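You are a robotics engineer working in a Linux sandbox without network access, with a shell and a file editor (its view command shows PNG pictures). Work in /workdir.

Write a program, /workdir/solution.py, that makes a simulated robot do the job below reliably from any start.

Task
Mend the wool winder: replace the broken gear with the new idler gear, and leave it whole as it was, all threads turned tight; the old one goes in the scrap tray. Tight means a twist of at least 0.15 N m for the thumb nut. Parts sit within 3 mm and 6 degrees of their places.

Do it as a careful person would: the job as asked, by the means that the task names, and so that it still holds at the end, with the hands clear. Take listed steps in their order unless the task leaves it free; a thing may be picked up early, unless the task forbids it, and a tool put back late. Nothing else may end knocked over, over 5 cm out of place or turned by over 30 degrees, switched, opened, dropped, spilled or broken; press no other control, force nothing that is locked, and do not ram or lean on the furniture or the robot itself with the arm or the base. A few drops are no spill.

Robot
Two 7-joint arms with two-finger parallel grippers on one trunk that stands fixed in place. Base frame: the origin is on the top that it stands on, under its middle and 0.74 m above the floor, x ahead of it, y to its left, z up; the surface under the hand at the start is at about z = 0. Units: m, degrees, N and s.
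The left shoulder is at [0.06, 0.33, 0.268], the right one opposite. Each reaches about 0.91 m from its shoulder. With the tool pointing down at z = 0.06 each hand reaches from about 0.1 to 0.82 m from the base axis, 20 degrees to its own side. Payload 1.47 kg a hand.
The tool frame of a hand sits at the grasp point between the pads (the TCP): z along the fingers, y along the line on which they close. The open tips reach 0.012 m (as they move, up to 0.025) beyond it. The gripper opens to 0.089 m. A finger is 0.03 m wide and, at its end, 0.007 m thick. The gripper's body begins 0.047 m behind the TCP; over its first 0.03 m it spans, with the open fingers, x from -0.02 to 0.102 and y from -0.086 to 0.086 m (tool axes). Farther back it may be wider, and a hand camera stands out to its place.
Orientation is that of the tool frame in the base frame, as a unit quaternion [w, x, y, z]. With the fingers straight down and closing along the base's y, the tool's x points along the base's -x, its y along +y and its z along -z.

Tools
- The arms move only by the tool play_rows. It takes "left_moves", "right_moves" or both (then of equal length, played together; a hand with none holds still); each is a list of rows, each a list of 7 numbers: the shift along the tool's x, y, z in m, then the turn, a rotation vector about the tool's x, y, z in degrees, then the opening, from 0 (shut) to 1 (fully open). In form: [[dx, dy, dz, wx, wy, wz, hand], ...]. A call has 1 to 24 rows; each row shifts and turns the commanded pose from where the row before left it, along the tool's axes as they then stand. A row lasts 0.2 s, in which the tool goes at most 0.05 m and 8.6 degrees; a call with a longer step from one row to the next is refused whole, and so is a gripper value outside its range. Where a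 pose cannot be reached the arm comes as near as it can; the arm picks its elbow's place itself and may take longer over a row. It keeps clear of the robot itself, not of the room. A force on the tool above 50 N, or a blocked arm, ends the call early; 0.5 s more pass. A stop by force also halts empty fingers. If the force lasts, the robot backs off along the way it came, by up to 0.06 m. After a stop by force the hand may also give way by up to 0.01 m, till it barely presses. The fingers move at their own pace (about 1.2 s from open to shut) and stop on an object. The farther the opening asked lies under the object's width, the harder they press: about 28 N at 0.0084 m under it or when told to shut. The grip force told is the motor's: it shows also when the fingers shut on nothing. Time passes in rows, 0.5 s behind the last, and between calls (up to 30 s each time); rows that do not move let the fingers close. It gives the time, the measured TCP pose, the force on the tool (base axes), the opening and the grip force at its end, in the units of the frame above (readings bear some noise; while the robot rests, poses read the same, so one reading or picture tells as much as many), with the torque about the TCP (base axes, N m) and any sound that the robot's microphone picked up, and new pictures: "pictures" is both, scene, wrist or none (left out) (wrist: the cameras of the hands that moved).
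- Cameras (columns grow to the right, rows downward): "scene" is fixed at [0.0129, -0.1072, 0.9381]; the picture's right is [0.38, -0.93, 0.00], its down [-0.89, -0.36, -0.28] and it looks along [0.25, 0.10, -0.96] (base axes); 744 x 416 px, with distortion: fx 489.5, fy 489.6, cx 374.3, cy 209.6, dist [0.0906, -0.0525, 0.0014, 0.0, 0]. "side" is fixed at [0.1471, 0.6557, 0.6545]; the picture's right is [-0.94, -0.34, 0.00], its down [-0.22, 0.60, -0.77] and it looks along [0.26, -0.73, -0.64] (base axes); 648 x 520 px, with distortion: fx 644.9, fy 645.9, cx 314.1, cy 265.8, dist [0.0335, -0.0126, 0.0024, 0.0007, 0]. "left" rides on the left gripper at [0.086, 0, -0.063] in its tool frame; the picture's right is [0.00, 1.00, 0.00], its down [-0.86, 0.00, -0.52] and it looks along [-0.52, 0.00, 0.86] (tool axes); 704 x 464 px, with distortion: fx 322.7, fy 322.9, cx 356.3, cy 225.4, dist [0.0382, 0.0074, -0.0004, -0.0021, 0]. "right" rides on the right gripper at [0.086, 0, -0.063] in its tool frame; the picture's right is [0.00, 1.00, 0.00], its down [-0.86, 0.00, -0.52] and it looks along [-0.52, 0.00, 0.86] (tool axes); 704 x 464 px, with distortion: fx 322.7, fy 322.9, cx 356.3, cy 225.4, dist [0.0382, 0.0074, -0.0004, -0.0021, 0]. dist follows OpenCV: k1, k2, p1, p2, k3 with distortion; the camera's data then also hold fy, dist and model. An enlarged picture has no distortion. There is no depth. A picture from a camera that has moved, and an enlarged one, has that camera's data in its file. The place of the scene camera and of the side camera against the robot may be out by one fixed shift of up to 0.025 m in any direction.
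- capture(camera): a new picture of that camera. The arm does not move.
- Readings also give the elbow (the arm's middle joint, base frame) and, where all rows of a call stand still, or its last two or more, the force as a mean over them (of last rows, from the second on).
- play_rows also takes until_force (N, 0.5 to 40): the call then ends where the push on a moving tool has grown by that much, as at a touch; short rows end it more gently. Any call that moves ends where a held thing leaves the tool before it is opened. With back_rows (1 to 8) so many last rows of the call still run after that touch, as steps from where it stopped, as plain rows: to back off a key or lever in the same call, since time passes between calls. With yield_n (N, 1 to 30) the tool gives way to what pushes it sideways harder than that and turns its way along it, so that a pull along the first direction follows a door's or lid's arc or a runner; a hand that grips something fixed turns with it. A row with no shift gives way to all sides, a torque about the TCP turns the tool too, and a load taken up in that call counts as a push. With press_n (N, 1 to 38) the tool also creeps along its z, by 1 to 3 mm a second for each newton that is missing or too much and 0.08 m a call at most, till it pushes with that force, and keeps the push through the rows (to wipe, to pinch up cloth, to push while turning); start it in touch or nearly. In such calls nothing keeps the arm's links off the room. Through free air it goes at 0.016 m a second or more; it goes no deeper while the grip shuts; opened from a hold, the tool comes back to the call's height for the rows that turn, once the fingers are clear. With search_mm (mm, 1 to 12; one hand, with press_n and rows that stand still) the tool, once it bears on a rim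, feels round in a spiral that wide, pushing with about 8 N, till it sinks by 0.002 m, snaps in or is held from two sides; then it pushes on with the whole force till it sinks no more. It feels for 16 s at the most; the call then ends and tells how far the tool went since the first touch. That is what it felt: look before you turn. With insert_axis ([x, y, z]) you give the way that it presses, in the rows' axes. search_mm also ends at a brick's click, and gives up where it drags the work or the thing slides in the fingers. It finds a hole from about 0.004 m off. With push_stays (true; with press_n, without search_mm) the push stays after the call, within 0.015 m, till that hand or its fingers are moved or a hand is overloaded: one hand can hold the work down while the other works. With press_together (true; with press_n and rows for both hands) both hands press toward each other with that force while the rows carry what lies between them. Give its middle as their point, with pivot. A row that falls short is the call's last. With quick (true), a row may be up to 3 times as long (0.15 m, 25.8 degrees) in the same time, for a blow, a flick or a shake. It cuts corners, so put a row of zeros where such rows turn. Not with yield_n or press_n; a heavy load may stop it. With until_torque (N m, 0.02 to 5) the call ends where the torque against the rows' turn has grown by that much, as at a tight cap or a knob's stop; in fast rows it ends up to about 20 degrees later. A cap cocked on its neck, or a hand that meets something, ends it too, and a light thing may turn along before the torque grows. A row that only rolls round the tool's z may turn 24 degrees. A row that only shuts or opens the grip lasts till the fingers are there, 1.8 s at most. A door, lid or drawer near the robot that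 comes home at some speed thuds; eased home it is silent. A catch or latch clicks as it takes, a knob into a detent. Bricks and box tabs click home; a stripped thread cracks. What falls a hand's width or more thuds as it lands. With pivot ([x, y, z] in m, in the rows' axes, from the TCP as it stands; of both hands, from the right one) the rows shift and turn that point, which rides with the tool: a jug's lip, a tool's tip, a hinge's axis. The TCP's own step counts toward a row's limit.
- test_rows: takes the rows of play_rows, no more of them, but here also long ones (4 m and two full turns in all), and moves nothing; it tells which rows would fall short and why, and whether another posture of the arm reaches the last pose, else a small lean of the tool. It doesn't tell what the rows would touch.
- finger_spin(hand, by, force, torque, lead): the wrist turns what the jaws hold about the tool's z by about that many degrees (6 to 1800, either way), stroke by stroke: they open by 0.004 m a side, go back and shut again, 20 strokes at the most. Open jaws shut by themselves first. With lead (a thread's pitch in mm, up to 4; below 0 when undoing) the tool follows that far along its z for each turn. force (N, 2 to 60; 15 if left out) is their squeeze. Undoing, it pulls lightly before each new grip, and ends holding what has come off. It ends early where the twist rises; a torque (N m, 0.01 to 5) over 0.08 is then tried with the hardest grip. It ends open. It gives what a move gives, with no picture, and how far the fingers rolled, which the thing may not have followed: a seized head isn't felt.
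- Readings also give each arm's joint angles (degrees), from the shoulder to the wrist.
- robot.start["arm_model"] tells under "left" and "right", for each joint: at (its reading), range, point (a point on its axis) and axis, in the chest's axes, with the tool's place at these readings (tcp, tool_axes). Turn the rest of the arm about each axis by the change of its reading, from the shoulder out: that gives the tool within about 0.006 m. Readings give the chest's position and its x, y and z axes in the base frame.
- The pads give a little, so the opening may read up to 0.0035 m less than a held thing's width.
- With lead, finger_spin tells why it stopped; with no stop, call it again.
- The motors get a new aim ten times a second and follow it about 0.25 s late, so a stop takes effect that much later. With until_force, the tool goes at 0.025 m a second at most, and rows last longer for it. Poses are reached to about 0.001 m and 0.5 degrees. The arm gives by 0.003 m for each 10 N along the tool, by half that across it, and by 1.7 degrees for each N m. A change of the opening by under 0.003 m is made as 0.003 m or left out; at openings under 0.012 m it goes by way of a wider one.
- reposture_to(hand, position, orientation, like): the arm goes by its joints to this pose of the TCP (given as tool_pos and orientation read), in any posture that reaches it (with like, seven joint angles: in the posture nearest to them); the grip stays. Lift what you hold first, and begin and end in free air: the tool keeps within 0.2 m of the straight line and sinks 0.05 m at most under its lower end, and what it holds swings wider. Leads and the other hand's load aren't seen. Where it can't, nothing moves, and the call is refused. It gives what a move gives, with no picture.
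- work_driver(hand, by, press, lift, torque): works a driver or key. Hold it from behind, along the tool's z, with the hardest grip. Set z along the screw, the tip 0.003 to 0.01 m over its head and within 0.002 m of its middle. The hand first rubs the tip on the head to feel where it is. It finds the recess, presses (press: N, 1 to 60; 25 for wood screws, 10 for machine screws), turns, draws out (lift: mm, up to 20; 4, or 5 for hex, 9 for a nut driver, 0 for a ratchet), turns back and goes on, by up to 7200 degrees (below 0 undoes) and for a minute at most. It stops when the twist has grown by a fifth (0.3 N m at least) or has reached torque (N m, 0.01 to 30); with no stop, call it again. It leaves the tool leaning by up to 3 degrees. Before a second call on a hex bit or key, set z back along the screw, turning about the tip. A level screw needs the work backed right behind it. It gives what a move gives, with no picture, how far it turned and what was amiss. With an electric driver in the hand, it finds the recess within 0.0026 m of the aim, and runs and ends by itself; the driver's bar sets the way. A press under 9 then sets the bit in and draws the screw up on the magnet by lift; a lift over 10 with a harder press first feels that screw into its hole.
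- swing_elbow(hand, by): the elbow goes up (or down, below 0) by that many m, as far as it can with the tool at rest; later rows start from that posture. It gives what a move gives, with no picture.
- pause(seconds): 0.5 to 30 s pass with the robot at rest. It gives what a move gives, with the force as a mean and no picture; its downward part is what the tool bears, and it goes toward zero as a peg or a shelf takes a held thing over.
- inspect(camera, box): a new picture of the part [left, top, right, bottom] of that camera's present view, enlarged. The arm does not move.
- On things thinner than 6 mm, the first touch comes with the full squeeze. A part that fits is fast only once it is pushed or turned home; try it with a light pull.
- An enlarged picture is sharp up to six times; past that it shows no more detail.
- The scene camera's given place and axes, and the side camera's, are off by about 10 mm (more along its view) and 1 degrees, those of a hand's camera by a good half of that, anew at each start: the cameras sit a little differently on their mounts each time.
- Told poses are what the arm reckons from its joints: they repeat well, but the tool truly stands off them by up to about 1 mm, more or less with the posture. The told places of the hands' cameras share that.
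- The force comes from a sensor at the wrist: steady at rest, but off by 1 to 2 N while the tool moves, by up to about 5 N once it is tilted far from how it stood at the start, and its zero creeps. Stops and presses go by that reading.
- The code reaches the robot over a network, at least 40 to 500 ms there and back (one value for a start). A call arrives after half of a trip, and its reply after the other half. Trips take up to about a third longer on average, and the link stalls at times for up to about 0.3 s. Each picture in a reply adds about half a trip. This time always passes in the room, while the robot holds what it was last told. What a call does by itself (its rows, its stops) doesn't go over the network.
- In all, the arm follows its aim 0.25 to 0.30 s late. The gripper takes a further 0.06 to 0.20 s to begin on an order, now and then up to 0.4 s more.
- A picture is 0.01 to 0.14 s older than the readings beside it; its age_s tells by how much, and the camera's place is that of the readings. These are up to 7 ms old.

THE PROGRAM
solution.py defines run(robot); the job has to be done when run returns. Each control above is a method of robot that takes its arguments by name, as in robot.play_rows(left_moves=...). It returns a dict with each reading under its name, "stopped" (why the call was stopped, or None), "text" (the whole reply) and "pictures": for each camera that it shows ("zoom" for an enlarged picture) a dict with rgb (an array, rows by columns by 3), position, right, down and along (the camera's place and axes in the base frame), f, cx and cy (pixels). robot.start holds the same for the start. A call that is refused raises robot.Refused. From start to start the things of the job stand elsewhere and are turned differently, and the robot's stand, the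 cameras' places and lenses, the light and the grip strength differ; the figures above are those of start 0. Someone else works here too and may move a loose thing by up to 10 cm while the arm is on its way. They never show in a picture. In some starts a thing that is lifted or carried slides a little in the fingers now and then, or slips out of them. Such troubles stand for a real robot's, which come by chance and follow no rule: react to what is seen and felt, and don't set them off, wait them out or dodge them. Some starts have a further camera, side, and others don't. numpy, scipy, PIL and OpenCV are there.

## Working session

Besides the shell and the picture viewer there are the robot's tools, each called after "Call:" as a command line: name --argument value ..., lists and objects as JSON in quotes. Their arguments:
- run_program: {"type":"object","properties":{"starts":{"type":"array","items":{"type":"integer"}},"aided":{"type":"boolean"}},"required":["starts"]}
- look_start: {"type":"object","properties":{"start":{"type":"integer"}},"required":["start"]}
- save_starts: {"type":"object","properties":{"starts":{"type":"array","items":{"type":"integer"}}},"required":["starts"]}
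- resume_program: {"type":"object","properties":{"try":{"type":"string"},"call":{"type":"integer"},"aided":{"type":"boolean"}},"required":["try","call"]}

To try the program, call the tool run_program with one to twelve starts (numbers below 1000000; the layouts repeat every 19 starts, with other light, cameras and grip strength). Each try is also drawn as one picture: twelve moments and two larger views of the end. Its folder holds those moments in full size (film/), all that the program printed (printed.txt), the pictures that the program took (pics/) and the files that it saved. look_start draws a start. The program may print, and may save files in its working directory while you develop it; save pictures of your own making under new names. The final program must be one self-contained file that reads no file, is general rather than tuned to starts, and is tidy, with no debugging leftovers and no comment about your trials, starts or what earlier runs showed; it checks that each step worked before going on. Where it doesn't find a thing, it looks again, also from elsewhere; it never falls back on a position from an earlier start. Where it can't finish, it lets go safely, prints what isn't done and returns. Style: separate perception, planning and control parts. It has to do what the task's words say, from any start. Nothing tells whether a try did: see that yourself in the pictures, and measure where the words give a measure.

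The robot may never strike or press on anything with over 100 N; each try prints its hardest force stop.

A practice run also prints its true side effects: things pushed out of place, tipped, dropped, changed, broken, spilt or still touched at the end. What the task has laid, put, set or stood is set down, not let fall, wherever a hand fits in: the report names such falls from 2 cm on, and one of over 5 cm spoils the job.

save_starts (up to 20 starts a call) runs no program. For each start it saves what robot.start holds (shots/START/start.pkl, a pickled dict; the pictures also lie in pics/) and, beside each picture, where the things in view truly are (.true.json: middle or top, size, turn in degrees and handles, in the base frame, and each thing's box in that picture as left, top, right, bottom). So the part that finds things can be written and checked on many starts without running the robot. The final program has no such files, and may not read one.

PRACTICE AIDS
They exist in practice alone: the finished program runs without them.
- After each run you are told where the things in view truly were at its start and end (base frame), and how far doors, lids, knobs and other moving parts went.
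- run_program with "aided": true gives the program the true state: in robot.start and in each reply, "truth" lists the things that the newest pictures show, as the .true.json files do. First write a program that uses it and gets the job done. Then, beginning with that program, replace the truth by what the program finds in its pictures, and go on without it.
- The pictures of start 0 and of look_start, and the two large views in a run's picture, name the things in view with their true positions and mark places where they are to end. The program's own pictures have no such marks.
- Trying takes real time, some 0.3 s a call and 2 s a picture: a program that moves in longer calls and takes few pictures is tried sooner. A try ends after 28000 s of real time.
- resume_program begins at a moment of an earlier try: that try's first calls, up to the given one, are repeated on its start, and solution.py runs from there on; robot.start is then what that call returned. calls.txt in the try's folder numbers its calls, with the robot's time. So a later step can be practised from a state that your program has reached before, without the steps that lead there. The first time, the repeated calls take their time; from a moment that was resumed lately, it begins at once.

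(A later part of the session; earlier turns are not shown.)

```bash
cd /workdir/dev; cat p1_geometry.py p2_solids.py p3_things.py
```

```text
"""Mend the wool winder: strip it down to its gears, swap the idler, and build it up again."""
from collections import namedtuple
from functools import cache, cached_property, partial
from itertools import cycle, product

import cv2
import numpy as np
from scipy import ndimage
from scipy.spatial.transform import Rotation

MM = 0.001
UP = np.array([0.0, 0.0, 1.0])


# ======================================================================================
# Geometry: poses are 4 x 4 matrices, lengths are in m, angles in degrees
# ======================================================================================

def pose(position=(0, 0, 0), rotation=None):
    T = np.eye(4)
    T[:3, 3] = position
    if rotation is not None:
        T[:3, :3] = rotation
    return T


def turn(axis, degrees):
    """A pure rotation about 'x', 'y', 'z' or a unit vector."""
    axis = np.eye(3)['xyz'.index(axis)] if isinstance(axis, str) else np.asarray(axis, float)
    return pose(rotation=Rotation.from_rotvec(axis * np.radians(degrees)).as_matrix())


def upright(x, y, z, yaw):
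    return pose((x, y, z)) @ turn('z', yaw)


def inverse(T):
    return pose(-T[:3, :3].T @ T[:3, 3], T[:3, :3].T)


def carry(T, points):
    return np.asarray(points, float) @ T[:3, :3].T + T[:3, 3]


def shifted(T, shift):
    return pose(T[:3, 3] + shift, T[:3, :3])


def raised(T, height):
    return shifted(T, UP * height)


def nudged(T, step):
    """T shifted by step[:3] and turned about its own origin by step[3:], both in outer axes."""
    return pose(T[:3, 3] + step[:3], Rotation.from_rotvec(step[3:], degrees=True).as_matrix() @ T[:3, :3])


def difference(A, B):
    """The step that nudges A into B."""
    spin = Rotation.from_matrix(B[:3, :3] @ A[:3, :3].T).as_rotvec(degrees=True)
    return np.concatenate([B[:3, 3] - A[:3, 3], spin])


def swing(A, B):
    return np.linalg.norm(difference(A, B)[3:])


def heading(T):
    return np.degrees(np.arctan2(T[1, 0], T[0, 0]))


def lean(T):
    return np.degrees(np.arccos(np.clip(T[2, 2], -1, 1)))


def levelled(T):
    return upright(*T[:3, 3], heading(T))


def slid(T, eye, rise):
    """T moved along the line of sight from the eye, so far that it rises by that much."""
    ray = eye - T[:3, 3]
    return shifted(T, ray * rise / ray[2])


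def wrap(angle, period=360.0):
    return (angle + period / 2) % period - period / 2


def unit(v):
    v = np.asarray(v, float)
    return v / np.maximum(np.linalg.norm(v, axis=-1, keepdims=True), 1e-12)


def flat(T):
    return T[:2, 3]


def distance(a, b):
    return float(np.linalg.norm(np.asarray(a) - np.asarray(b)))


# ======================================================================================
# Solids: what the things look like, as edges to find and convex pieces that hide or collide
# ======================================================================================

class Convex:
    """A convex piece between two matching polygons."""

    def __init__(self, lower, upper):
        self.corners = np.vstack([lower, upper])
        middle = self.corners.mean(axis=0)
        sides = np.cross(np.roll(lower, -1, axis=0) - lower + np.roll(upper, -1, axis=0) - upper, upper - lower)
        cap = np.cross(lower - middle, np.roll(lower, -1, axis=0) - middle).sum(axis=0)
        normals = unit(np.vstack([sides, cap, cap]))
        anchors = np.vstack([lower, lower[0], upper[0]])
        self.normals = normals * np.sign(((anchors - middle) * normals).sum(axis=1))[:, None]
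        self.offsets = (self.normals * anchors).sum(axis=1)
        self.middle = middle
        self.radius = np.linalg.norm(self.corners - middle, axis=1).max()

    @cached_property
    def skin(self):
        """Points spread over its surface."""
        spacing = np.clip(self.radius / 7, 3 * MM, 10 * MM)
        lower, upper = np.split(self.corners, 2)
        tips = [np.broadcast_to(cap.mean(axis=0), cap.shape) for cap in (lower, upper)]
        loops = [a + (b - a) * share for a, b in ((tips[0], lower), (lower, upper), (upper, tips[1]))
                 for share in np.linspace(0, 1, 2 + int(np.linalg.norm(b - a, axis=1).max() / spacing))]
        points = np.vstack([self.corners] + [trace(loop, spacing)[0] for loop in loops])
        return points[np.unique(np.rint(points / (0.7 * spacing)), axis=0, return_index=True)[1]]

    def hides(self, points, eye, grow):
        """Whether the piece, grown by so much, stands between the eye and each point."""
        at_point = points @ self.normals.T - self.offsets - grow
        at_eye = self.normals @ eye - self.offsets - grow
        with np.errstate(divide='ignore', invalid='ignore'):
            crossing = at_point / (at_point - at_eye)
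        enter = np.where(at_point > 0, np.where(at_eye > 0, 2.0, crossing), 0.0).max(axis=1)
        leave = np.where((at_point <= 0) & (at_eye > 0), crossing, 1.0).min(axis=1)
        return enter < leave


def ring(radius, z, count, centre=(0, 0)):
    a = np.arange(count) * 2 * np.pi / count
    return np.column_stack([centre[0] + radius * np.cos(a), centre[1] + radius * np.sin(a), np.full(count, z)])


def lifted(outline, z):
    return np.column_stack([outline, np.full(len(outline), z)])


def box(x0, x1, y0, y1, z0, z1):
    """A box given in mm."""
    outline = np.array([[x0, y0], [x1, y0], [x1, y1], [x0, y1]]) * MM
    return Convex(lifted(outline, z0 * MM), lifted(outline, z1 * MM))


def rounded(x0, x1, half_width, radius):
    """The outline of a rectangle with round corners, in mm."""
    a = np.radians(np.linspace(0, 90, 5))
    centres = [(x1 - radius, half_width - radius), (x0 + radius, half_width - radius),
               (x0 + radius, radius - half_width), (x1 - radius, radius - half_width)]
    return np.vstack([c + radius * np.column_stack([np.cos(a + k * np.pi / 2), np.sin(a + k * np.pi / 2)])
                      for k, c in enumerate(centres)])


def toothed(count, flank):
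    """The outline of a gear with a tooth on +y; flank lists (radius, half thickness) from root to tip, in mm."""
    tooth = [(r, -w) for r, w in flank] + [(r, w) for r, w in flank[::-1]]
    angles = np.pi / 2 + np.arange(count) * 2 * np.pi / count
    return np.array([[r * np.cos(a) - w * np.sin(a), r * np.sin(a) + w * np.cos(a)] for a in angles for r, w in tooth])


def trace(loop, spacing):
    """Points along a closed polygon, and their directions."""
    spans = np.roll(loop, -1, axis=0) - loop
    counts = np.maximum(1, np.round(np.linalg.norm(spans, axis=1) / spacing)).astype(int)
    side = np.repeat(np.arange(len(loop)), counts)
    share = np.concatenate([(np.arange(n) + 0.5) / n for n in counts])
    return loop[side] + spans[side] * share[:, None], unit(spans[side])


def circle(radius, z, spacing, centre=(0, 0)):
    points = ring(radius, z, max(16, int(2 * np.pi * radius / spacing)), centre)
    return points, np.cross(UP, unit(points - [centre[0], centre[1], z]))


class Lathe:
    """A turned body: a profile of (radius, height) in mm, with sharp rims at the listed profile points."""

    def __init__(self, profile, rims=()):
        self.profile = np.array(profile, float) * MM
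        self.rings = [(circle(r, z, np.clip(r / 10, 0.7 * MM, 1.5 * MM)), i in rims)
                      for i, (r, z) in enumerate(self.profile)]
        self.spans = [(a, b) for a, b in zip(self.profile, self.profile[1:]) if b[1] > a[1]]
        self.pieces = [Convex(ring(*a, 16), ring(*b, 16)) for a, b in self.spans]

    def edges(self, eye):
        return self._rims(eye) + self._flanks(eye)

    def _rims(self, eye):
        """Sharp rims, and the stretches of the others where the surface turns away from the eye."""
        slopes = np.vstack([(1, 0), np.diff(self.profile, axis=0), (-1, 0)])
        found = []
        for ((points, directions), sharp), below, above in zip(self.rings, slopes, slopes[1:]):
            outward = ((eye - points)[:, :2] * unit(points[:, :2])).sum(axis=1)
            facing = [dz * outward > dr * (eye[2] - points[0, 2]) for dr, dz in (below, above)]
            bulges = below[0] * above[1] > below[1] * above[0]
            keep = sharp | (bulges & (facing[0] != facing[1]))
            found.append((points[keep], directions[keep]))
        return found

    def _flanks(self, eye):
        found = []
        for (r0, z0), (r1, z1) in self.spans:
            grazing = (r0 + (r1 - r0) / (z1 - z0) * (eye[2] - z0)) / max(np.hypot(eye[0], eye[1]), 1e-9)
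            count = int(np.hypot(r1 - r0, z1 - z0) / (1.5 * MM))
            if abs(grazing) < 0.95 and count:
                for a in np.arctan2(eye[1], eye[0]) + np.arccos(grazing) * np.array([1, -1]):
                    start = np.array([r0 * np.cos(a), r0 * np.sin(a), z0])
                    span = np.array([r1 * np.cos(a), r1 * np.sin(a), z1]) - start
                    found.append((start + np.outer((np.arange(count) + 0.5) / count, span),
                                  np.tile(unit(span), (count, 1))))
        return found


class Slab:
    """A flat body: an outline between two heights, with round holes (x, y, radius), all in mm.

    Where the outline is not convex, a disc stands in for the body."""

    def __init__(self, outline, z0, z1, holes=(), convex=True, spacing=2.0):
        outline = np.asarray(outline) * MM
        self.heights = (z0 * MM, z1 * MM)
        self.rims = [trace(lifted(outline, z), spacing * MM) for z in self.heights]
        self.holes = [[circle(r * MM, z, 1.0 * MM, (x * MM, y * MM)) for x, y, r in holes] for z in self.heights]
        self.convex = convex
        solid = outline if convex else ring(np.linalg.norm(outline, axis=1).max(), 0, 18)[:, :2]
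        self.pieces = [Convex(*[lifted(solid, z) for z in self.heights])]

    def edges(self, eye):
        near = int(eye[2] > np.mean(self.heights))
        return [self.rims[near]] + self.holes[near] + ([self.rims[1 - near]] if self.convex else [])


class Wall:
    """A wall round a convex outline, its inner face nearer to the origin by a share; lengths in mm."""

    def __init__(self, outline, share, z0, z1):
        outer, inner = outline * MM, outline * MM * (1 - share)
        self.rims = [trace(lifted(face, z1 * MM), 3 * MM) for face in (outer, inner)]
        spans = np.stack([outer, np.roll(outer, -1, axis=0), np.roll(inner, -1, axis=0), inner], axis=1)
        self.pieces = [Convex(lifted(span, z0 * MM), lifted(span, z1 * MM)) for span in spans]

    def edges(self, eye):
        return self.rims


class Block:
    """Convex pieces with no edges to look for."""

    def __init__(self, *pieces):
        self.pieces = pieces

    def edges(self, eye):
        return []


class Placed:
    """A solid or a whole shape, moved to a pose."""

    def __init__(self, solid, T):
        self.solid, self.pose = solid, T
        self.pieces = [Convex(*np.split(carry(T, piece.corners), 2)) for piece in solid.pieces]

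    def edges(self, eye):
        return [(carry(self.pose, points), directions @ self.pose[:3, :3].T)
                for points, directions in self.solid.edges(carry(inverse(self.pose), eye))]


class Shape:
    """A rigid thing made of solids, in its own frame."""

    def __init__(self, *solids):
        self.solids = solids
        self.pieces = [piece for solid in solids for piece in solid.pieces]
        self.corners = np.vstack([piece.corners for piece in self.pieces])
        self.middle = (self.corners.min(axis=0) + self.corners.max(axis=0)) / 2
        self.radius = np.linalg.norm(self.corners - self.middle, axis=1).max()

    @cached_property
    def skin(self):
        return np.vstack([piece.skin for piece in self.pieces])

    def bottom(self, T):
        """The height of its lowest point at that pose."""
        return (self.corners @ T[2, :3]).min() + T[2, 3]

    def grounded(self, T):
        """The pose, turned as T is, in which it touches the level 0 with its middle over the origin."""
        return shifted(T, [*-carry(T, self.middle)[:2], -self.bottom(T)])

    def edges(self, eye):
        """Its rims and outlines as seen from the eye, each as points and their directions."""
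        return [edge for solid in self.solids for edge in solid.edges(eye)]


def hidden(points, eye, bodies):
    """Which points the bodies hide; a body is (pieces, pose, margin)."""
    covered = np.zeros(len(points), bool)
    for pieces, T, margin in bodies:
        back = inverse(T)
        local, local_eye = carry(back, points), carry(back, eye)
        rays = unit(local - local_eye)
        for piece in pieces:
            miss = np.linalg.norm(np.cross(rays, piece.middle - local_eye), axis=1)
            near = np.flatnonzero(~covered & (miss < piece.radius + 2 * abs(margin)))
            if len(near):
                covered[near] = piece.hides(local[near], local_eye, margin)
    return covered


# ======================================================================================
# The things of the job. The winder's frame has its origin under the stud, x toward the crank
# ======================================================================================

def at(x=0.0, y=0.0, z=0.0):
    """A pure shift, given in mm."""
    return pose(np.array([x, y, z]) * MM)


DRIVE_X, SPINDLE_X = 48.3, -35.6


def shaft(radius, shoulder):
    return Lathe([(radius, 30), (radius, shoulder), (5, shoulder), (5, shoulder + 9), (4.1, shoulder + 10.3)], (1, 4))


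BASE = Slab(rounded(-131.3, 118.5, 49.7, 11.5), 0, 15.5, spacing=4)
FRAME = Shape(BASE, Lathe([(4.9, 16), (4.9, 31.5), (3, 31.5), (3, 48.6), (2, 49.6)], (4,)),
              Placed(shaft(7, 58), at(DRIVE_X)), Placed(shaft(6, 56), at(SPINDLE_X)),
              *[Placed(Lathe([(5, 16), (5, 31.7)], (1,)), at(x)) for x in (-61.3, 86.8)],
              Block(box(-105, -101, -2, 2, 16, 110), box(-115, -100, -8, 8, 108, 127)))
DRIVE_GEAR = Shape(Slab(toothed(20, [(22.1, 2.0), (25.0, 1.85), (27.4, 0.9)]), 0, 12, convex=False))
SPINDLE_GEAR = Shape(Slab(toothed(10, [(9.3, 1.7), (12.6, 1.8), (14.6, 1.0)]), 0, 12, convex=False))
IDLER = Shape(Slab(toothed(18, [(19.5, 1.75), (22.3, 1.72), (24.87, 0.85)]), 0, 12, [(0, 0, 6.2)], convex=False))
PLATE = Shape(Slab(rounded(-69, 93, 16, 6), 0.1, 8.7, holes=[(DRIVE_X, 0, 8.3), (0, 0, 4.2), (SPINDLE_X, 0, 7.3)]))
NUT = Shape(Lathe([(7.7, 0), (7.7, 4.7), (12.25, 4.7), (12.25, 12.8), (11.4, 13.9), (4.15, 13.9)], (0, 2, 4, 5)))
CRANK_ARM = Shape(Lathe([(10.2, 0), (10.9, 0.7), (10.9, 17.3), (9.95, 18.3)], (3,)), Slab(rounded(9, 35.5, 6.8, 1.5), 0.9, 8))
CRANK = Shape(CRANK_ARM, Placed(Lathe([(4.9, 8), (5, 12.3), (7.5, 17), (8, 19.35), (8, 35), (7.35, 37), (4.1, 38.5)]), at(30)))
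CONE_AXIS = at(-9.6, 0, 19.7) @ turn('y', 18)
CONE = Shape(Lathe([(18.7, 0), (19.5, 0.8), (19.5, 16)], (1,)),
             Placed(Lathe([(14, 0), (30, 5.65), (30, 8.4), (18.9, 9.4), (14.9, 74.8), (13.5, 76.5)], (1, 2, 4)),
                    CONE_AXIS))
TRAY = Shape(Block(*Slab(rounded(-48, 48, 48, 12), 0, 4).pieces), Wall(rounded(-50, 50, 50, 14), 0.06, 0, 18))

TRUNK = Shape(Lathe([(52, 0), (52, 45)]), Block(box(-120, 78, -34, 34, 0, 120), box(-25, 25, -25, 25, 0, 900)),
              *[Placed(Lathe([(66, 0), (66, 15), (55, 15), (55, 360)]), at(60, y)) for y in (-330, 330)])
HOUSING = Shape(Block(box(-22, 22, -53, 53, -80, -47), box(-52, 38, -55, 55, -200, -80), box(38, 110, -16, 16, -110, -58)))

FULL_OPENING = 0.0888
DOWN = turn('y', 180)


def fingertip(opening):
    """How far the fingers reach beyond the TCP."""
    return np.interp(opening, [0, 0.022, 0.032, 0.05, 0.07, FULL_OPENING],
                     [0.0242, 0.0249, 0.0248, 0.0228, 0.0183, 0.0123])


@cache
def fingers(opening):
    """Pads, their backs, knuckles and links, in the tool's frame."""
    inner, tip = opening / 2 / MM, fingertip(opening) / MM
    one_side = [(16, 0, 7, tip - 42, tip), (8, 0, 15, tip - 42, tip - 9), (13, 0, 24, tip - 62, tip - 41),
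                (7, 20, 38, tip - 80, tip - 51), (7, 30, 54 - inner / 4, tip - 100, tip - 63)]
    return Shape(Block(*[box(-half, half, *sorted((side * (inner + y0), side * (inner + y1))), z0, z1)
                         for half, y0, y1, z0, z1 in one_side for side in (1, -1)]))


def pointing_down(position, yaw, pitch=0.0):
    """A tool pose; at yaw 0 the camera is on the side of -x, and a pitch above 0 raises it."""
    return upright(*position, yaw) @ DOWN @ turn('y', pitch)


def twist(T):
    """The tool's yaw about the vertical, with its lean taken out."""
    return np.degrees(np.arctan2(-T[1, 0] - T[0, 1], T[1, 1] - T[0, 0]))


def slant(T):
    """How far the tool leans from pointing straight down."""
    return 180 - lean(T)


def backed(T, length):
    """The tool's pose drawn back upward, within the planes of its fingers."""
    across = T[:3, 1]
    return shifted(T, unit(UP - across * across[2]) * length)


class Pinch:
    """Two opposite faces of a part, on the y axis of a frame; width and the fingers' depth past it are in mm."""

    def __init__(self, frame, width, depth):
        self.frame, self.width, self.depth = frame, width * MM, depth * MM


def all_round(frame, width, depth, count):
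    return [Pinch(frame @ turn('z', 180 * k / count), width, depth) for k in range(count)]


class Thing:
    """A thing to be found: its shape and tint, and the turn about its axis after which it looks the same."""

    def __init__(self, name, shape, tint, period, tinted=None):
        self.name, self.shape, self.tint, self.period = name, shape, tint, period
        self.tinted = tinted or shape
        self.pose = None
        self.last_seen = None

    def lose(self):
        if self.pose is not None:
            self.last_seen, self.pose = flat(self.pose), None

    def twins(self, T):
        """The poses in which it looks just as it does in that one."""
        return [T @ turn('z', yaw) for yaw in np.arange(0, 360, self.period or 5)]

    def lies_at(self, T):
        return distance(T[:3, 3], self.pose[:3, 3]) < 0.006 and min(swing(T, twin) for twin in self.twins(self.pose)) < 15

    def stances(self):
        """Standing over the origin, at every turn that looks different."""
        return [turn('z', yaw) for yaw in np.arange(0, max(self.period, 1), 7.5)]


class Part(Thing):
    """A part of the winder: its seat there, where it can be held (the usual way first), from what lean it rights
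    itself, and how it is fixed."""

    def __init__(self, name, shape, tint, period, seat, pinches, steady, fixing=None, tinted=None):
        super().__init__(name, shape, tint, period, tinted)
        self.seat, self.pinches, self.steady, self.fixing = seat, pinches, steady, fixing
        self.seated = False

    def tumbles(self):
        """For each way in which it may have tipped over, its poses at all turns. Flat parts have two like faces."""
        groups = [self.stances()]
        for angle in (25, 50, 75, 100, 125, 150, 180) if self.fixing else (20, 40):
            count = max(1, round(12 * np.sin(np.radians(angle)))) if self.period == 360 else 1
            for way in np.arange(count) * 360 / count:
                tipped = self.shape.grounded(turn('y', angle) @ turn('z', way))
                groups.append([turn('z', yaw) @ tipped for yaw in range(0, 360, 15)])
        return groups


def make_parts():
    return [Part('cone', CONE, 'red', 360, at(SPINDLE_X, 0, 56),
                 all_round(CONE_AXIS @ at(z=31.9), 35.3, 6, 12), 6, 'click'),
            Part('crank', CRANK, 'red', 360, at(DRIVE_X, 0, 58),
                 [Pinch(at(z=9), 22, 7), Pinch(at(13.5, 0, 16) @ turn('z', 90), 48.9, 6)], 18, 'click', CRANK_ARM),
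            Part('thumb nut', NUT, 'yellow', 0, at(z=40.6), all_round(at(z=8.75), 23.6, 4.6, 24), 24, 'thread'),
            Part('bridge plate', PLATE, 'pale', 360, at(z=32), [Pinch(at(x, 0, 4.4), 32, 2.2) for x in (12, -15, 39)], 6),
            Part('broken gear', IDLER, 'yellow', 20, at(z=18), all_round(at(z=6), 49.6, 3.5, 9), 15),
            Part('new gear', IDLER, 'pale', 20, at(z=18), all_round(at(z=6) @ turn('z', -10), 49, 3.5, 9), 15)]


def winder_with(parts):
    """The winder's frame and its two black gears, with these parts on their seats."""
    return Shape(FRAME, Placed(DRIVE_GEAR, at(DRIVE_X, 0, 18)), Placed(SPINDLE_GEAR, at(SPINDLE_X, 0, 18) @ turn('z', 90)),
                 *[Placed(part.shape, part.seat) for part in parts])
```

```bash
cd /workdir/dev; cat p4_fit.py p5_find.py
```

```text
# ======================================================================================
# Perception: cameras, and fitting shapes to the edges in their pictures
# ======================================================================================

class Mount:
    """What is learnt about a camera: its true place as a step in its own axes, and the bench's colour in it."""

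    def __init__(self):
        self.step = np.zeros(6)
        self.bench = None


class View:
    """One picture, with its camera and the bodies, such as fingers, that stand in it."""

    def __init__(self, picture, mount=None, blockers=()):
        axes = np.column_stack([picture['right'], picture['down'], picture['along']])
        self.told = pose(picture['position'], Rotation.from_matrix(axes).as_matrix())
        self.mount = mount or Mount()
        self.blockers = list(blockers)
        self.rgb = np.asarray(picture['rgb'])
        self.size = np.array(self.rgb.shape[1::-1])
        self.focal = np.array([picture['f'], picture.get('fy', picture['f'])])
        self.centre = np.array([picture['cx'], picture['cy']])
        self.dist = np.asarray(picture.get('dist', np.zeros(5)), float)

    @cached_property
    def channels(self):
        """Brightness and two colour differences, to find edges in."""
        red, green, blue = np.sqrt(self.rgb.astype(np.float32) / 255).transpose(2, 0, 1)
        return np.dstack([(red + green + blue) / 3, 2 * (red - green), 1.4 * (green - blue)])

    @cached_property
    def tints(self):
        """Masks of the pixels by tint. Colours count against the bench's, the commonest in a camera's first view."""
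        level = np.log(cv2.GaussianBlur(self.rgb.astype(np.float32), (0, 0), 0.9) + 8)
        chroma = level[..., [0, 2]] - level[..., [1]]
        if self.mount.bench is None:
            counts, a, b = np.histogram2d(*chroma.reshape(-1, 2).T, bins=100, range=[[-1, 1], [-1, 1]])
            i, j = np.unravel_index(ndimage.gaussian_filter(counts, 1.0).argmax(), counts.shape)
            self.mount.bench = np.array([a[i], b[j]]) + 0.01
        redder, bluer = (chroma - self.mount.bench).transpose(2, 0, 1)
        bench = np.hypot(redder / 0.07, bluer / 0.14) < 1
        red = redder > 0.62
        yellow = ~red & (bluer < -0.05 - 0.7 * np.maximum(redder, 0.25))
        pale = ~bench & ~yellow & (redder < 0.27) & (level[..., 1] > np.log(60))
        return {'bench': bench, 'any': ~bench, 'red': red, 'yellow': yellow, 'pale': pale}

    @property
    def camera(self):
        return self.told @ nudged(np.eye(4), self.mount.step)

    @property
    def eye(self):
        return self.camera[:3, 3]

    def project(self, points, camera=None):
        local = carry(inverse(self.camera if camera is None else camera), np.atleast_2d(points))
        depth = np.maximum(local[:, 2], 1e-4)
        x, y = np.clip(local[:, 0] / depth, -1.6, 1.6), np.clip(local[:, 1] / depth, -1.6, 1.6)
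        k1, k2, p1, p2, k3 = self.dist
        r2 = x * x + y * y
        scale = 1 + r2 * (k1 + r2 * (k2 + r2 * k3))
        return self.centre + self.focal * np.column_stack([x * scale + 2 * p1 * x * y + p2 * (r2 + 2 * x * x),
                                                           y * scale + p1 * (r2 + 2 * y * y) + 2 * p2 * x * y])

    def covered(self, bodies):
        """The mask of the pixels that the bodies cover."""
        columns, rows = np.meshgrid(*[np.arange(1.5, n, 4) for n in self.size])
        matrix = np.array([[self.focal[0], 0, self.centre[0]], [0, self.focal[1], self.centre[1]], [0, 0, 1]])
        plain = cv2.undistortPoints(np.dstack([columns, rows]).reshape(-1, 1, 2), matrix, self.dist)[:, 0]
        coarse = hidden(carry(self.camera, 2 * lifted(plain, 1.0)), self.eye, bodies).reshape(rows.shape)
        return cv2.resize(coarse.astype(np.uint8), tuple(self.size), interpolation=cv2.INTER_NEAREST) > 0

    def inside(self, pixels, border=0):
        return np.all((pixels >= border) & (pixels <= self.size - 1 - border), axis=-1)

    def pixels_per_metre(self, point):
        return self.focal[0] / max(carry(inverse(self.camera), point)[2], 0.02)


def sample(image, pixels, border=cv2.BORDER_REPLICATE):
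    """The image's values at an array of pixel places, of two or three dimensions."""
    places = np.asarray(pixels, np.float32)
    grid = places.reshape(len(places), -1, 2)
    values = cv2.remap(image, grid, None, cv2.INTER_LINEAR, borderMode=border)
    return values.reshape(places.shape[:-1] + image.shape[2:])


class Match:
    """The edge points of a shape in one view, each with the picture's edge nearest to it."""

    def __init__(self, view, shape, T, others, reach):
        self.view = view
        points, tangents = map(np.vstack, zip(*shape.edges(carry(inverse(T), view.eye))))
        world = carry(T, points)
        pixels = view.project(world)
        along = view.project(world + 1e-4 * tangents @ T[:3, :3].T) - pixels
        scale = view.pixels_per_metre(carry(T, shape.middle))
        keep = np.flatnonzero(view.inside(pixels, 4) & (np.linalg.norm(along, axis=1) > 2e-5 * scale))
        bodies = [(shape.pieces, T, -0.25 * MM)] + [(s.pieces, S, 0.5 * MM) for s, S in others] + view.blockers
        keep = keep[~hidden(world[keep], view.eye, bodies)]
        self.index, self.points, self.pixels = keep, points[keep], pixels[keep]
        self.normals = unit(along[keep]) @ [[0, 1], [-1, 0]]
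        self.noise = np.hypot(0.4, 0.12 * MM * scale)
        self.scale = scale
        self.offsets, self.strength = np.zeros((2, len(keep)))
        if len(keep):
            self._search(max(2.5, reach * scale))
        self.targets = self.pixels + self.normals * self.offsets[:, None]

    def _search(self, reach):
        stride = max(0.5, reach / 14)
        steps = np.arange(-np.ceil(reach / stride) - 4, np.ceil(reach / stride) + 5) * stride
        across = self.pixels[:, None] + steps[None, :, None] * self.normals[:, None]
        sideways = (self.normals @ [[0, 1], [-1, 0]])[:, None] * max(0.8, 0.25 * MM * self.scale)
        profile = np.mean([sample(self.view.channels, across + k * sideways) for k in (-2, -1, 0, 1, 2)], axis=0)
        width = max(1.0, 0.8 / stride)
        slope = np.linalg.norm(ndimage.gaussian_filter1d(profile, width, axis=1, order=1), axis=2) * width
        left, middle, right = slope[:, :-2], slope[:, 1:-1], slope[:, 2:]
        merit = middle / (middle + 0.03) * np.exp(-0.5 * (steps[1:-1] / (0.7 * reach)) ** 2)
        merit *= (middle >= left) & (middle > right) & (np.abs(steps[1:-1]) <= reach)
        best = (np.arange(len(merit)), merit.argmax(axis=1))
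        peak = 0.5 * (left[best] - right[best]) / np.minimum(left[best] - 2 * middle[best] + right[best], -1e-9)
        self.offsets = steps[1:-1][best[1]] + np.clip(peak, -1, 1) * stride
        self.strength = np.clip((middle[best] - 0.004) / 0.012, 0, 1) * (merit[best] > 0)

    def misfit(self, T, camera):
        """How far each point lies off its picture edge, in units of the noise."""
        pixels = self.view.project(carry(T, self.points), camera)
        return ((pixels - self.targets) * self.normals).sum(axis=1) / self.noise


class Fit:
    """A fitted pose; score is the share of the edges in sight that lie on picture edges."""

    def __init__(self, T, matches):
        self.pose = T
        self.count = sum(len(m.points) for m in matches)
        on_edge = sum((m.strength * (np.abs(m.offsets) < 2.5 * m.noise)).sum() for m in matches)
        self.score = on_edge / (self.count + 15)


ON_TOP = (0.02, 0.02, 1e-6, 1e-4, 1e-4, 20)     # how freely a pose may change: sliding on a level top
UNCALIBRATED = (0.02, 0.02, 0.01, 1, 1, 10)
LOOSE = (0.02, 0.02, 0.02, 20, 20, 20)
STANDING_FAST = (0.002, 0.002, 0.001, 0.1, 0.1, 0.4)
ON_SEAT = (0.002, 0.002, 0.002, 1, 1, 4)
IN_FINGERS = (0.004, 0.0015, 0.004, 0.4, 8, 1.5)
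NEAR = (4, 2.5, 1.5, 1, 0.7, 0.7)
FAR = (12, 8, 6, 4, 2.5, 1.5, 1)
MOUNT_PLAY = np.array([0.005, 0.005, 0.009, 0.7, 0.7, 0.7])
PROBE = np.array([1e-5, 1e-5, 1e-5, 1e-2, 1e-2, 1e-2])


def fit_shape(views, shape, guess, freedom=ON_TOP, reaches=NEAR, others=(), mount=None, axes=np.eye(3)):
    """Move the shape from the guess, as freely along the axes as told, until its edges lie on those of the pictures.

    The edges are sought within each of the reaches (mm) in turn. A mount that is given is fitted too."""
    def moved(state):
        return nudged(guess, (state[:6].reshape(2, 3) @ axes.T).ravel())

    def misfits(state, matches):
        T = moved(state)
        return np.concatenate([m.misfit(T, m.view.told @ nudged(np.eye(4), state[6:]) if m.view.mount is mount
                                        else cameras[m.view]) for m in matches])

    state = np.concatenate([np.zeros(6), mount.step if mount else []])
    spread = np.concatenate([freedom, MOUNT_PLAY if mount else []])
    probes = np.diag(np.tile(PROBE, 2)[:len(state)])
    cameras = {view: view.camera for view in views}
    for reach in reaches:
        matches = [Match(view, shape, moved(state), others, reach * MM) for view in views]
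        strength = np.concatenate([m.strength for m in matches])
        if strength.sum() < 8:
            break
        tolerance = np.concatenate([np.full(len(m.points), max(1.2, 0.3 * reach * MM * m.scale / m.noise))
                                    for m in matches])
        error = misfits(state, matches)
        slopes = np.column_stack([(misfits(state + probe, matches) - error) / probe.sum() for probe in probes])
        change = np.zeros(len(state))
        for _ in range(8):
            weight = strength / (1 + ((error + slopes @ change) / tolerance) ** 2) ** 2 / (2 * tolerance) ** 2
            change = -np.linalg.solve(slopes.T @ (slopes * weight[:, None]) + np.diag(spread ** -2.0),
                                      slopes.T @ (weight * error) + state * spread ** -2.0)
        state = state + change
        if mount:
            mount.step = state[6:]
    return Fit(moved(state), [Match(view, shape, moved(state), others, 0.7 * MM) for view in views])


# ======================================================================================
# Perception: finding things by their outlines and tints
# ======================================================================================

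class Grid:
    """Square cells on a level plane; the first index runs along x."""

    def __init__(self, low, high, cell):
        self.low, self.cell = np.asarray(low, float), cell
        self.shape = tuple(np.ceil((np.asarray(high) - self.low) / cell).astype(int) + 1)

    def points(self, z):
        i, j = np.indices(self.shape)
        return np.dstack([self.low[0] + i * self.cell, self.low[1] + j * self.cell, np.full(self.shape, z)])

    def index(self, points):
        cells = np.rint((points[..., :2] - self.low) / self.cell).astype(int)
        return np.clip(cells[..., 0], 0, self.shape[0] - 1), np.clip(cells[..., 1], 0, self.shape[1] - 1)

    def fill(self, image, points, value):
        """Paint the convex hull of the points."""
        corners = np.rint((points[:, 1::-1] - self.low[::-1]) / self.cell * 16).astype(np.int32)
        cv2.fillConvexPoly(image, cv2.convexHull(corners), value, shift=4)

    def redraw(self, view, image, z):
        """The view's image as it falls on the cells at that height; 0 outside the picture."""
        pixels = view.project(self.points(z).reshape(-1, 3)).reshape(self.shape + (2,))
        return sample(image.astype(np.float32), pixels, cv2.BORDER_CONSTANT)


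def disc(radius):
    return cv2.getStructuringElement(cv2.MORPH_ELLIPSE, (2 * int(round(radius)) + 1,) * 2)


def stencil(shape, T, eye, z, cell):
    """Weights that add up to 1 over the shape's outline, as the eye sees it on a plane, and to -1 just around it."""
    def fallen(points):
        return (eye + (points - eye) * (z - eye[2]) / (points[:, 2:] - eye[2]))[:, :2]

    band = max(2, 0.006 / cell)
    half = (np.ceil(np.abs(fallen(carry(T, shape.corners))).max() / cell) + band + 2) * cell
    grid = Grid((-half, -half), (half - cell / 2,) * 2, cell)
    inside = np.zeros(grid.shape, np.uint8)
    for piece in shape.pieces:
        grid.fill(inside, fallen(carry(T, piece.corners)), 1)
    around = cv2.dilate(inside, disc(band + 1)) - cv2.dilate(inside, disc(1))
    return (inside / inside.sum() - around / around.sum()).astype(np.float32)


class Search:
    """Where in one view a thing could be, by how well its outline covers pixels of its tint and stands out."""

    def __init__(self, view, thing, known):
        self.view, self.thing = view, thing
        blocked = view.covered(view.blockers)
        self.evidence = []
        for tint, shape in (('any', thing.shape), (thing.tint, thing.tinted)):
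            explained = view.covered([(other.shape.pieces, other.pose, 0.002) for other in known
                                      if tint in ('any', other.tint)])
            self.evidence.append((np.where(blocked | explained, 0, np.where(view.tints[tint], 0.5, -0.5)), shape))

    def scan(self, centre, span, stances):
        """For the cells round the centre, the best merit of the stances (poses over the origin) and which has it."""
        shape = self.thing.shape
        cell = float(np.clip(shape.radius / 20, 0.001, 0.004))
        z = np.mean([carry(stance, shape.middle)[2] for stance in stances])
        grid = Grid(centre - span - 2 * shape.radius, centre + span + 2 * shape.radius, cell)
        merits = np.zeros((len(stances),) + grid.shape, np.float32)
        for image, shape in self.evidence:
            plan = grid.redraw(self.view, image, z)
            for merit, stance in zip(merits, stances):
                weights = stencil(shape, stance, self.view.eye - [*centre, 0], z, cell)
                merit += cv2.filter2D(plan, -1, weights, borderType=cv2.BORDER_CONSTANT) / 2
        places = grid.points(0.0)
        merits[:, np.abs(places[..., :2] - centre).max(axis=2) > span] = 0
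        return places, merits

    def likeliest(self, centre, span, stances):
        """The best merit (1 at most) of the stances near the centre, and the pose that has it."""
        places, merits = self.scan(centre, span, stances)
        k, i, j = np.unravel_index(merits.argmax(), merits.shape)
        return float(merits[k, i, j]), shifted(stances[k], places[i, j])

    def candidates(self, centre, span, count=3):
        """The likeliest few places of the thing, each as the pose in which it would stand there."""
        stances, radius = self.thing.stances(), self.thing.shape.radius
        places, merits = self.scan(np.asarray(centre, float), span, stances)
        best = merits.max(axis=0)
        found = []
        while len(found) < count and best.max() > 0.2:
            peak = places[np.unravel_index(best.argmax(), best.shape)]
            best[np.linalg.norm(places - peak, axis=2) < radius] = 0
            found.append(self.likeliest(peak[:2], 0.01 + 0.4 * radius, stances))
        return [T for merit, T in sorted(found, key=lambda pair: -pair[0]) if merit > 0.25]

    def tumbles(self, centre, count=8):
        """The likeliest few poses of a part that lies near the centre any way up."""
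        found = [self.likeliest(centre, 0.025, stances) for stances in self.thing.tumbles()]
        return [found[0][1]] + [T for _, T in sorted(found[1:], key=lambda pair: -pair[0])[:count]]


def tint_share(view, thing, T):
    """The share of the thing's surface in sight that has its tint."""
    points = carry(T, thing.tinted.skin)
    pixels = view.project(points)
    seen = view.inside(pixels) & ~hidden(points, view.eye, view.blockers + [(thing.shape.pieces, T, -0.5 * MM)])
    return float(sample(view.tints[thing.tint].astype(np.float32), pixels[seen]).mean()) if seen.any() else 0.0


def recognise(view, thing, guesses, others, freedom=ON_TOP, reaches=NEAR, axes=np.eye(3)):
    """The thing's pose near one of the guesses, or None if the view doesn't show it there."""
    best_score, best = 0.45, None
    for guess, yaw in product(guesses, (0, 7, -7) if thing.period == 20 else (0,)):
        fit = fit_shape([view], thing.shape, guess @ turn('z', yaw), freedom, reaches, others, axes=axes)
        if fit.score > best_score and tint_share(view, thing, fit.pose) > 0.25:
            idle_turn = 0 if thing.period else heading(inverse(guess) @ fit.pose)
            best_score, best = fit.score, fit.pose @ turn('z', -idle_turn)
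        if best_score > (0.85 if freedom is LOOSE else 0.75):
            break
    return best


def surroundings(thing, T, margin):
    """The corners of a box round the thing."""
    corners = carry(T, thing.shape.corners)
    return np.vstack([corners + margin * step for step in np.vstack([np.eye(3)[:2], -np.eye(3)[:2]])])


def fit_mount(views, winder, known):
    """Fit the winder's pose together with the mount of the camera that took the views; gives the pose, or None."""
    mount = views[0].mount
    mount.step = np.zeros(6)
    equations, places = [], []
    for view in views:
        _, guess = Search(view, winder, known).likeliest(flat(winder.pose), 0.035, [turn('z', heading(winder.pose))])
        T = recognise(view, winder, [guess], [], UNCALIBRATED, FAR)
        if T is not None:
            equations.append(np.hstack([np.eye(3)[:, :2], -view.camera[:3, :3]]))
            places.append(T[:3, 3])
    if len(places) >= 3:
        x, y, *mount.step[:3] = np.linalg.lstsq(np.vstack(equations), np.concatenate(places), rcond=None)[0]
        fit = fit_shape(views, winder.shape, upright(x, y, 0, heading(winder.pose)), ON_TOP, NEAR[:2] + NEAR, mount=mount)
        if fit.score > 0.58:
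            return fit.pose
    mount.step = np.zeros(6)
    return None
```

```bash
cd /workdir/dev; cat p6_plan.py
```

```text
# ======================================================================================
# Perception: what stands where on the bench
# ======================================================================================

CHART = Grid((-0.15, -0.75), (0.85, 0.75), 0.003)
TALL = 0.28                 # the height that is assumed wherever the bench hasn't been seen


def paint(heights, bodies):
    """Raise the chart's heights to the tops of the bodies, each a shape and its pose."""
    layer = np.zeros(CHART.shape, np.float32)
    corners = [carry(T, piece.corners) for shape, T in bodies for piece in shape.pieces]
    for points in sorted(corners, key=lambda points: points[:, 2].max()):
        CHART.fill(layer, points, float(points[:, 2].max()))
    return np.maximum(heights, layer)


def carve(heights, view, winder):
    """Lower the chart's heights to where the view sees bare bench, or the winder's dark base, past each spot."""
    base = view.covered([(BASE.pieces, winder, 0.003)]) & ~view.tints['pale']
    bare = ((view.tints['bench'] | base) & ~view.covered(view.blockers)).astype(np.uint8)
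    bare = cv2.erode(cv2.medianBlur(bare, 3), disc(1)).astype(np.float32)
    for z in np.arange(0, TALL, 0.02):
        plan = CHART.points(z)
        rays = plan - view.eye
        cells = (heights > z) & (np.hypot(rays[..., 0], rays[..., 1]) < -rays[..., 2] * 0.85)
        pixels = np.full(CHART.shape + (2,), -9.0)
        pixels[cells] = view.project(plan[cells])
        heights[sample(bare, pixels, cv2.BORDER_CONSTANT) > 0.5] = z


def headroom(heights, points):
    """How far the points could sink before one meets the bench or something on it."""
    return float((points[:, 2] - heights[CHART.index(points)]).min())


class Bench:
    """What is known of the winder, its parts, the tray and the clutter around them."""

    def __init__(self):
        self.winder = Thing('winder', FRAME, 'any', 360)
        self.tray = Thing('scrap tray', TRAY, 'pale', 90)
        self.parts = make_parts()
        for part in self.parts[:-1]:
            self.note(part, seated=True)
        self.clutter = np.full(CHART.shape, TALL, np.float32)

    def note(self, part, seated):
        """Record that the part has come onto its seat, or off it."""
        part.seated, part.pose = seated, None
        if self.winder.pose is not None:
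            part.last_seen = flat(self.winder.pose @ part.seat)
        fitted = [part for part in self.parts if part.seated]
        red = [Placed(part.tinted, part.seat) for part in fitted if part.tint == 'red']
        self.winder.shape = winder_with(fitted)
        self.winder.tint, self.winder.tinted = ('red', Shape(*red)) if red else ('any', self.winder.shape)

    def chart(self, views):
        """Chart the clutter: whatever the views show that is neither bare bench nor a known thing."""
        explained = (self.clutter >= TALL) & (cv2.dilate(paint(0, self.bodies()), disc(4)) > 0)
        for view in views:
            carve(self.clutter, view, self.winder.pose)
        self.clutter *= cv2.morphologyEx(((self.clutter > 0) & ~explained).astype(np.uint8), cv2.MORPH_OPEN, disc(1))

    def things(self, but=None):
        return [thing for thing in [self.winder, self.tray] + self.parts if thing.pose is not None and thing is not but]

    def bodies(self, but=None):
        return [(TRUNK, np.eye(4))] + [(thing.shape, thing.pose) for thing in self.things(but)]

    def heights(self, margin=0.0, but=None):
        """The height of what stands within the margin of each cell."""
        return cv2.dilate(paint(self.clutter, self.bodies(but)), disc(margin / CHART.cell))

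    def has_room(self, thing, T):
        """Whether the thing could be at T: clear of the clutter, and unless it is a part, of the other things."""
        heights = paint(self.clutter * (self.clutter < TALL), [] if thing in self.parts else self.bodies(but=thing))
        return headroom(cv2.erode(heights, disc(3)), carry(T, thing.shape.skin)) > -0.005

    def levels(self, part, T):
        """The heights at which a part that is seen at T may truly lie."""
        tops = cv2.dilate(paint(0, self.bodies(but=part)[1:]), disc(8))
        return np.arange(0, min(tops[CHART.index(carry(T, part.shape.middle))], 0.06) + 0.008, 0.016)

    def settled(self, part, T, eye):
        """A pose as seen from the eye, corrected so that the part rests on what is under it."""
        T = levelled(T) if lean(T) < 6 else T
        if self.on_shaft(part, T):
            return T
        gap = headroom(cv2.erode(paint(0, self.bodies(but=part)), disc(2)), carry(T, part.shape.skin))
        return slid(T, eye, -gap) if gap < 0.02 else T

    def on_shaft(self, part, T):
        off = inverse(self.winder.pose @ part.seat) @ T
        return np.linalg.norm(flat(off)) < 0.005 and lean(off) < 12 and off[2, 3] > -0.008

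    def neighbours(self, part):
        """The other loose parts close by, the nearest first."""
        def apart(other):
            return distance(carry(other.pose, other.shape.middle)[:2], carry(part.pose, part.shape.middle)[:2])

        loose = [other for other in self.things(but=part) if other in self.parts and not self.in_tray(other)]
        return sorted((other for other in loose if apart(other) < 0.1), key=apart)

    def in_tray(self, part):
        if part.pose is None or self.tray.pose is None:
            return False
        middle = carry(inverse(self.tray.pose) @ part.pose, part.shape.middle)
        return np.abs(middle[:2]).max() < 0.03 and middle[2] < 0.018


# ======================================================================================
# Planning: grasps, places to put things, and routes
# ======================================================================================

Choice = namedtuple('Choice', 'hand pose opening penalty detail', defaults=(0.0, None))    # one pose for one tool
Grasp = namedtuple('Grasp', 'pinch side pitch', defaults=(-1, 0))

SPARE_OPENING = 0.016       # how much wider than a part the fingers are as they come down on it,
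RELEASE = 0.009             # and as they let it go
TIP_GAP = 0.0015            # how far fingertips stay above what a part lies on
PAD_HALF_WIDTH = 0.016


def tool_for(part, T, grasp):
    """The tool's pose for the grasp of the part at T, its fingertips no lower than the part; None if there is none."""
    pinch, side, pitch = grasp
    centre = T @ pinch.frame
    across = side * centre[:3, 1]
    if abs(across[2]) > 0.45:
        return None
    if abs(across[2]) < 0.12:
        across = unit(across * [1, 1, 0])
    down = unit(across * across[2] - UP)
    axes = pose(centre[:3, 3], np.column_stack([np.cross(across, down), across, down])) @ turn('y', pitch)
    tips = axes @ pose((0, 0, pinch.depth))
    slope = tips[2, 0]
    sunk = (part.shape.bottom(T) + TIP_GAP - tips[2, 3]
            + PAD_HALF_WIDTH * abs(slope) + (pinch.width / 2 + SPARE_OPENING) * abs(across[2]))
    aside = np.clip(sunk / max(abs(slope), 1e-6), 0, 0.01) * np.sign(slope) * (pitch != 0)
    back = max(0.0, sunk - aside * slope) / -tips[2, 2]
    return tips @ pose((aside, 0, -back - fingertip(pinch.width))) if back < 0.8 * pinch.depth else None


def usual_grip(part):
    return tool_for(part, np.eye(4), Grasp(part.pinches[0]))


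def best_rest(part, pinch, hold):
    """How a part that is held so is best put on a level top: the cost, and its pose over the origin as it is let go.

    It may be let go leaning, as far as it rights itself. If it can't be stood up at once, it is put on its side."""
    stances = [(turn(pinch.frame[:3, 1], share * part.steady), abs(share)) for share in (0, 0.5, -0.5, 1, -1)]
    stances += [(turn('y', angle) @ inverse(pinch.frame), None) for angle in (90, 180, 270)]
    best = np.inf, None
    for stance, risk in stances:
        stance = part.shape.grounded(stance)
        tool = stance @ inverse(hold)
        if slant(tool) < 66:
            drop = max(0.0, TIP_GAP - fingers(pinch.width).bottom(tool), 0.013 - HOUSING.bottom(tool))
            cost = (lean(stance) / 5 if risk is None else 1.5 * risk) + drop / 0.003 + slant(tool) / 30
            if drop < 0.015 and cost < best[0]:
                best = cost, raised(stance, drop)
    return best


def ways_to_take(part, T):
    """The grasps of a part at T, each with its cost and tool pose. The cheapest let it be fitted at once."""
    ways = []
    for pinch, side, pitch in product(part.pinches, (-1, 1), (0, 15, -15, 28, -28, 38, -38, 48, -48, 58, -58)):
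        grasp = Grasp(pinch, side, pitch)
        tool = tool_for(part, T, grasp)
        if tool is not None and HOUSING.bottom(tool) > 0.012:
            cost = best_rest(part, pinch, inverse(tool) @ T)[0] + slant(tool) / 30 + 2 * (slant(tool) > 12)
            if part.period == 360:
                cost += 2 * (pinch is not part.pinches[0]) + (side > 0)
            ways.append((cost, tool, grasp))
    return sorted(ways, key=lambda way: way[0])


def grasp_choices(hands, part):
    return [Choice(hand, tool, grasp.pinch.width + SPARE_OPENING, cost + 3 * rank, grasp)
            for cost, tool, grasp in ways_to_take(part, part.pose) for rank, hand in enumerate(hands)]


def spot_choices(bench, hand, worker):
    """The ways to put the held part down clear of everything and of the work to come, handy for the worker."""
    part = hand.load
    _, rest = best_rest(part, hand.pinch, hand.hold)
    if rest is None:
        return []
    sites = [carry(bench.winder.pose, (x * MM, 0, 0))[:2] for x in (SPINDLE_X, 0, DRIVE_X, 100)]
    sites += [flat(thing.pose) for thing in bench.things(but=bench.winder)]
    plan = CHART.points(0.0)
    from_work = np.min([np.linalg.norm(plan[..., :2] - site, axis=2) for site in sites], axis=0)
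    room = np.minimum(ndimage.distance_transform_edt(bench.heights() == 0) * CHART.cell,
                      from_work - (0.11 if part.shape.corners[:, 2].max() > 0.05 else 0.05))
    places = plan[::4, ::4][room[::4, ::4] > 0.015]
    effort = np.array([distance(place[:2], flat(bench.winder.pose)) / 0.1 + worker.strain_over(place[:2])
                       + (hand is not worker) * min(hand.strain_over(place[:2]), 5) for place in places])
    bearings = np.degrees(np.arctan2(*(places - worker.shoulder).T[1::-1]))
    lying = lean(rest) > 45
    next_ways = ways_to_take(part, rest if lying else part.shape.grounded(levelled(rest)))[:12]
    choices = []
    for yaw in range(0, 360, 45):
        spin = twist(hand.tool) - twist(rest @ inverse(hand.hold)) + yaw
        stance = turn('z', spin) @ rest
        spare = room[CHART.index(places[:, None] + carry(stance, part.shape.skin[::7]))].min(axis=1)
        later = np.min([cost + (wrap(twist(tool) + spin - bearings - 180) / 130) ** 4 for cost, tool, _ in next_ways], axis=0)
        cost = effort + later + abs(wrap(yaw)) / 180 - np.minimum(spare, 0.13 if lying else 0.045) / 0.012
        cost[spare < 0.008] = np.inf
        choices += [Choice(hand, shifted(stance, places[i]) @ inverse(hand.hold), hand.pinch.width + RELEASE, cost[i])
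                    for i in np.argsort(cost)[:120]]
    return choices


def tray_choices(bench, hand):
    """The ways to put the held gear in the tray: flat, or aslant if the tray is too near to the shoulder for that."""
    tray = bench.tray.pose
    hinge = np.cross(UP, unit([*(flat(tray) - hand.shoulder[:2]), 0]))
    choices = []
    for angle, yaw in product((0, 8, 15, 22), range(0, 360, 15)):
        gear = shifted(hand.load.shape.grounded(turn(hinge, angle) @ turn('z', yaw)), [*flat(tray), 0.0045])
        choices.append(Choice(hand, gear @ inverse(hand.hold), hand.pinch.width + RELEASE, angle / 5))
    return choices


def seat_choices(bench, hand):
    """The ways to put the held part on its seat; the camera is best over the crank's end of the winder."""
    winder = bench.winder.pose
    choices = []
    for seat in hand.load.twins(hand.load.seat):
        tool = winder @ seat @ inverse(hand.hold)
        askew = abs(wrap(twist(tool) - heading(winder) - 180))
        choices.append(Choice(hand, tool, hand.pinch.width + RELEASE, askew / 3, seat))
    return choices


@cache
def gripper_skin(opening):
    return np.vstack([fingers(opening).skin, HOUSING.skin])


def rank(bench, choices, but=None):
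    """Those of the choices that leave the gripper room, the best first."""
    charts = [(bench.heights(margin, but), cost) for margin, cost in ((0.018, 0), (0.012, 1), (0.006, 2), (0.003, 3), (0, 7))]
    ranked = []
    for choice in choices:
        cost = choice.penalty + choice.hand.strain(choice.pose)
        if cost < np.inf and HOUSING.bottom(choice.pose) > 0.012:
            points = carry(choice.pose, gripper_skin(round(choice.opening, 3)))
            ranked.append((cost + next((c for heights, c in charts if headroom(heights, points) > 0), np.inf), choice))
    return [choice for cost, choice in sorted(ranked, key=lambda pair: pair[0]) if cost < np.inf]


def alike(a, b):
    return a.hand is b.hand and distance(a.pose[:3, 3], b.pose[:3, 3]) < 0.04 and swing(a.pose, b.pose) < 14


def plan_routes(bench, hand, goal):
    """Ways to the goal, the lowest first. Each lists its corners: straight up, across on the level, straight down."""
    start = hand.tool
    skin = gripper_skin(round(max(hand.width, hand.opening), 3))
    if hand.load:
        skin = np.vstack([skin, carry(hand.hold, hand.load.shape.skin)])
    heights = bench.heights(margin=0.009)
    level = max(start[2, 3], goal[2, 3])
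    first, last = (raised(T, level - T[2, 3]) for T in (start, goal))
    across = np.cross(UP, unit(last[:3, 3] - first[:3, 3]))
    halfway = hand.trail(first, last, count=2)[0]
    detours = [[], [pose(first[:3, 3], last[:3, :3])], [pose(last[:3, 3], first[:3, :3])]]
    detours += [[shifted(halfway, across * side)] for side in (0.08, -0.08, 0.16, -0.16)]
    routes = []
    for detour in detours:
        corners = [first] + detour + [last]
        legs = list(zip(corners, corners[1:]))
        poses = [T for a, b in legs for T in hand.trail(a, b, step=0.01, sweep=5)]
        rise = max(0.0, 0.008 - min(headroom(heights, carry(T, skin)) for T in poses))
        cost = rise + 0.2 * sum(distance(flat(a), flat(b)) for a, b in legs) + 0.005 * len(detour)
        if level + rise < 0.5 and all(abs(hand.wrist_turn(T)) < 172 for T in detour):
            routes.append((cost, [raised(T, rise) for T in corners] + [goal]))
    return [route for _, route in sorted(routes, key=lambda pair: pair[0])]
```

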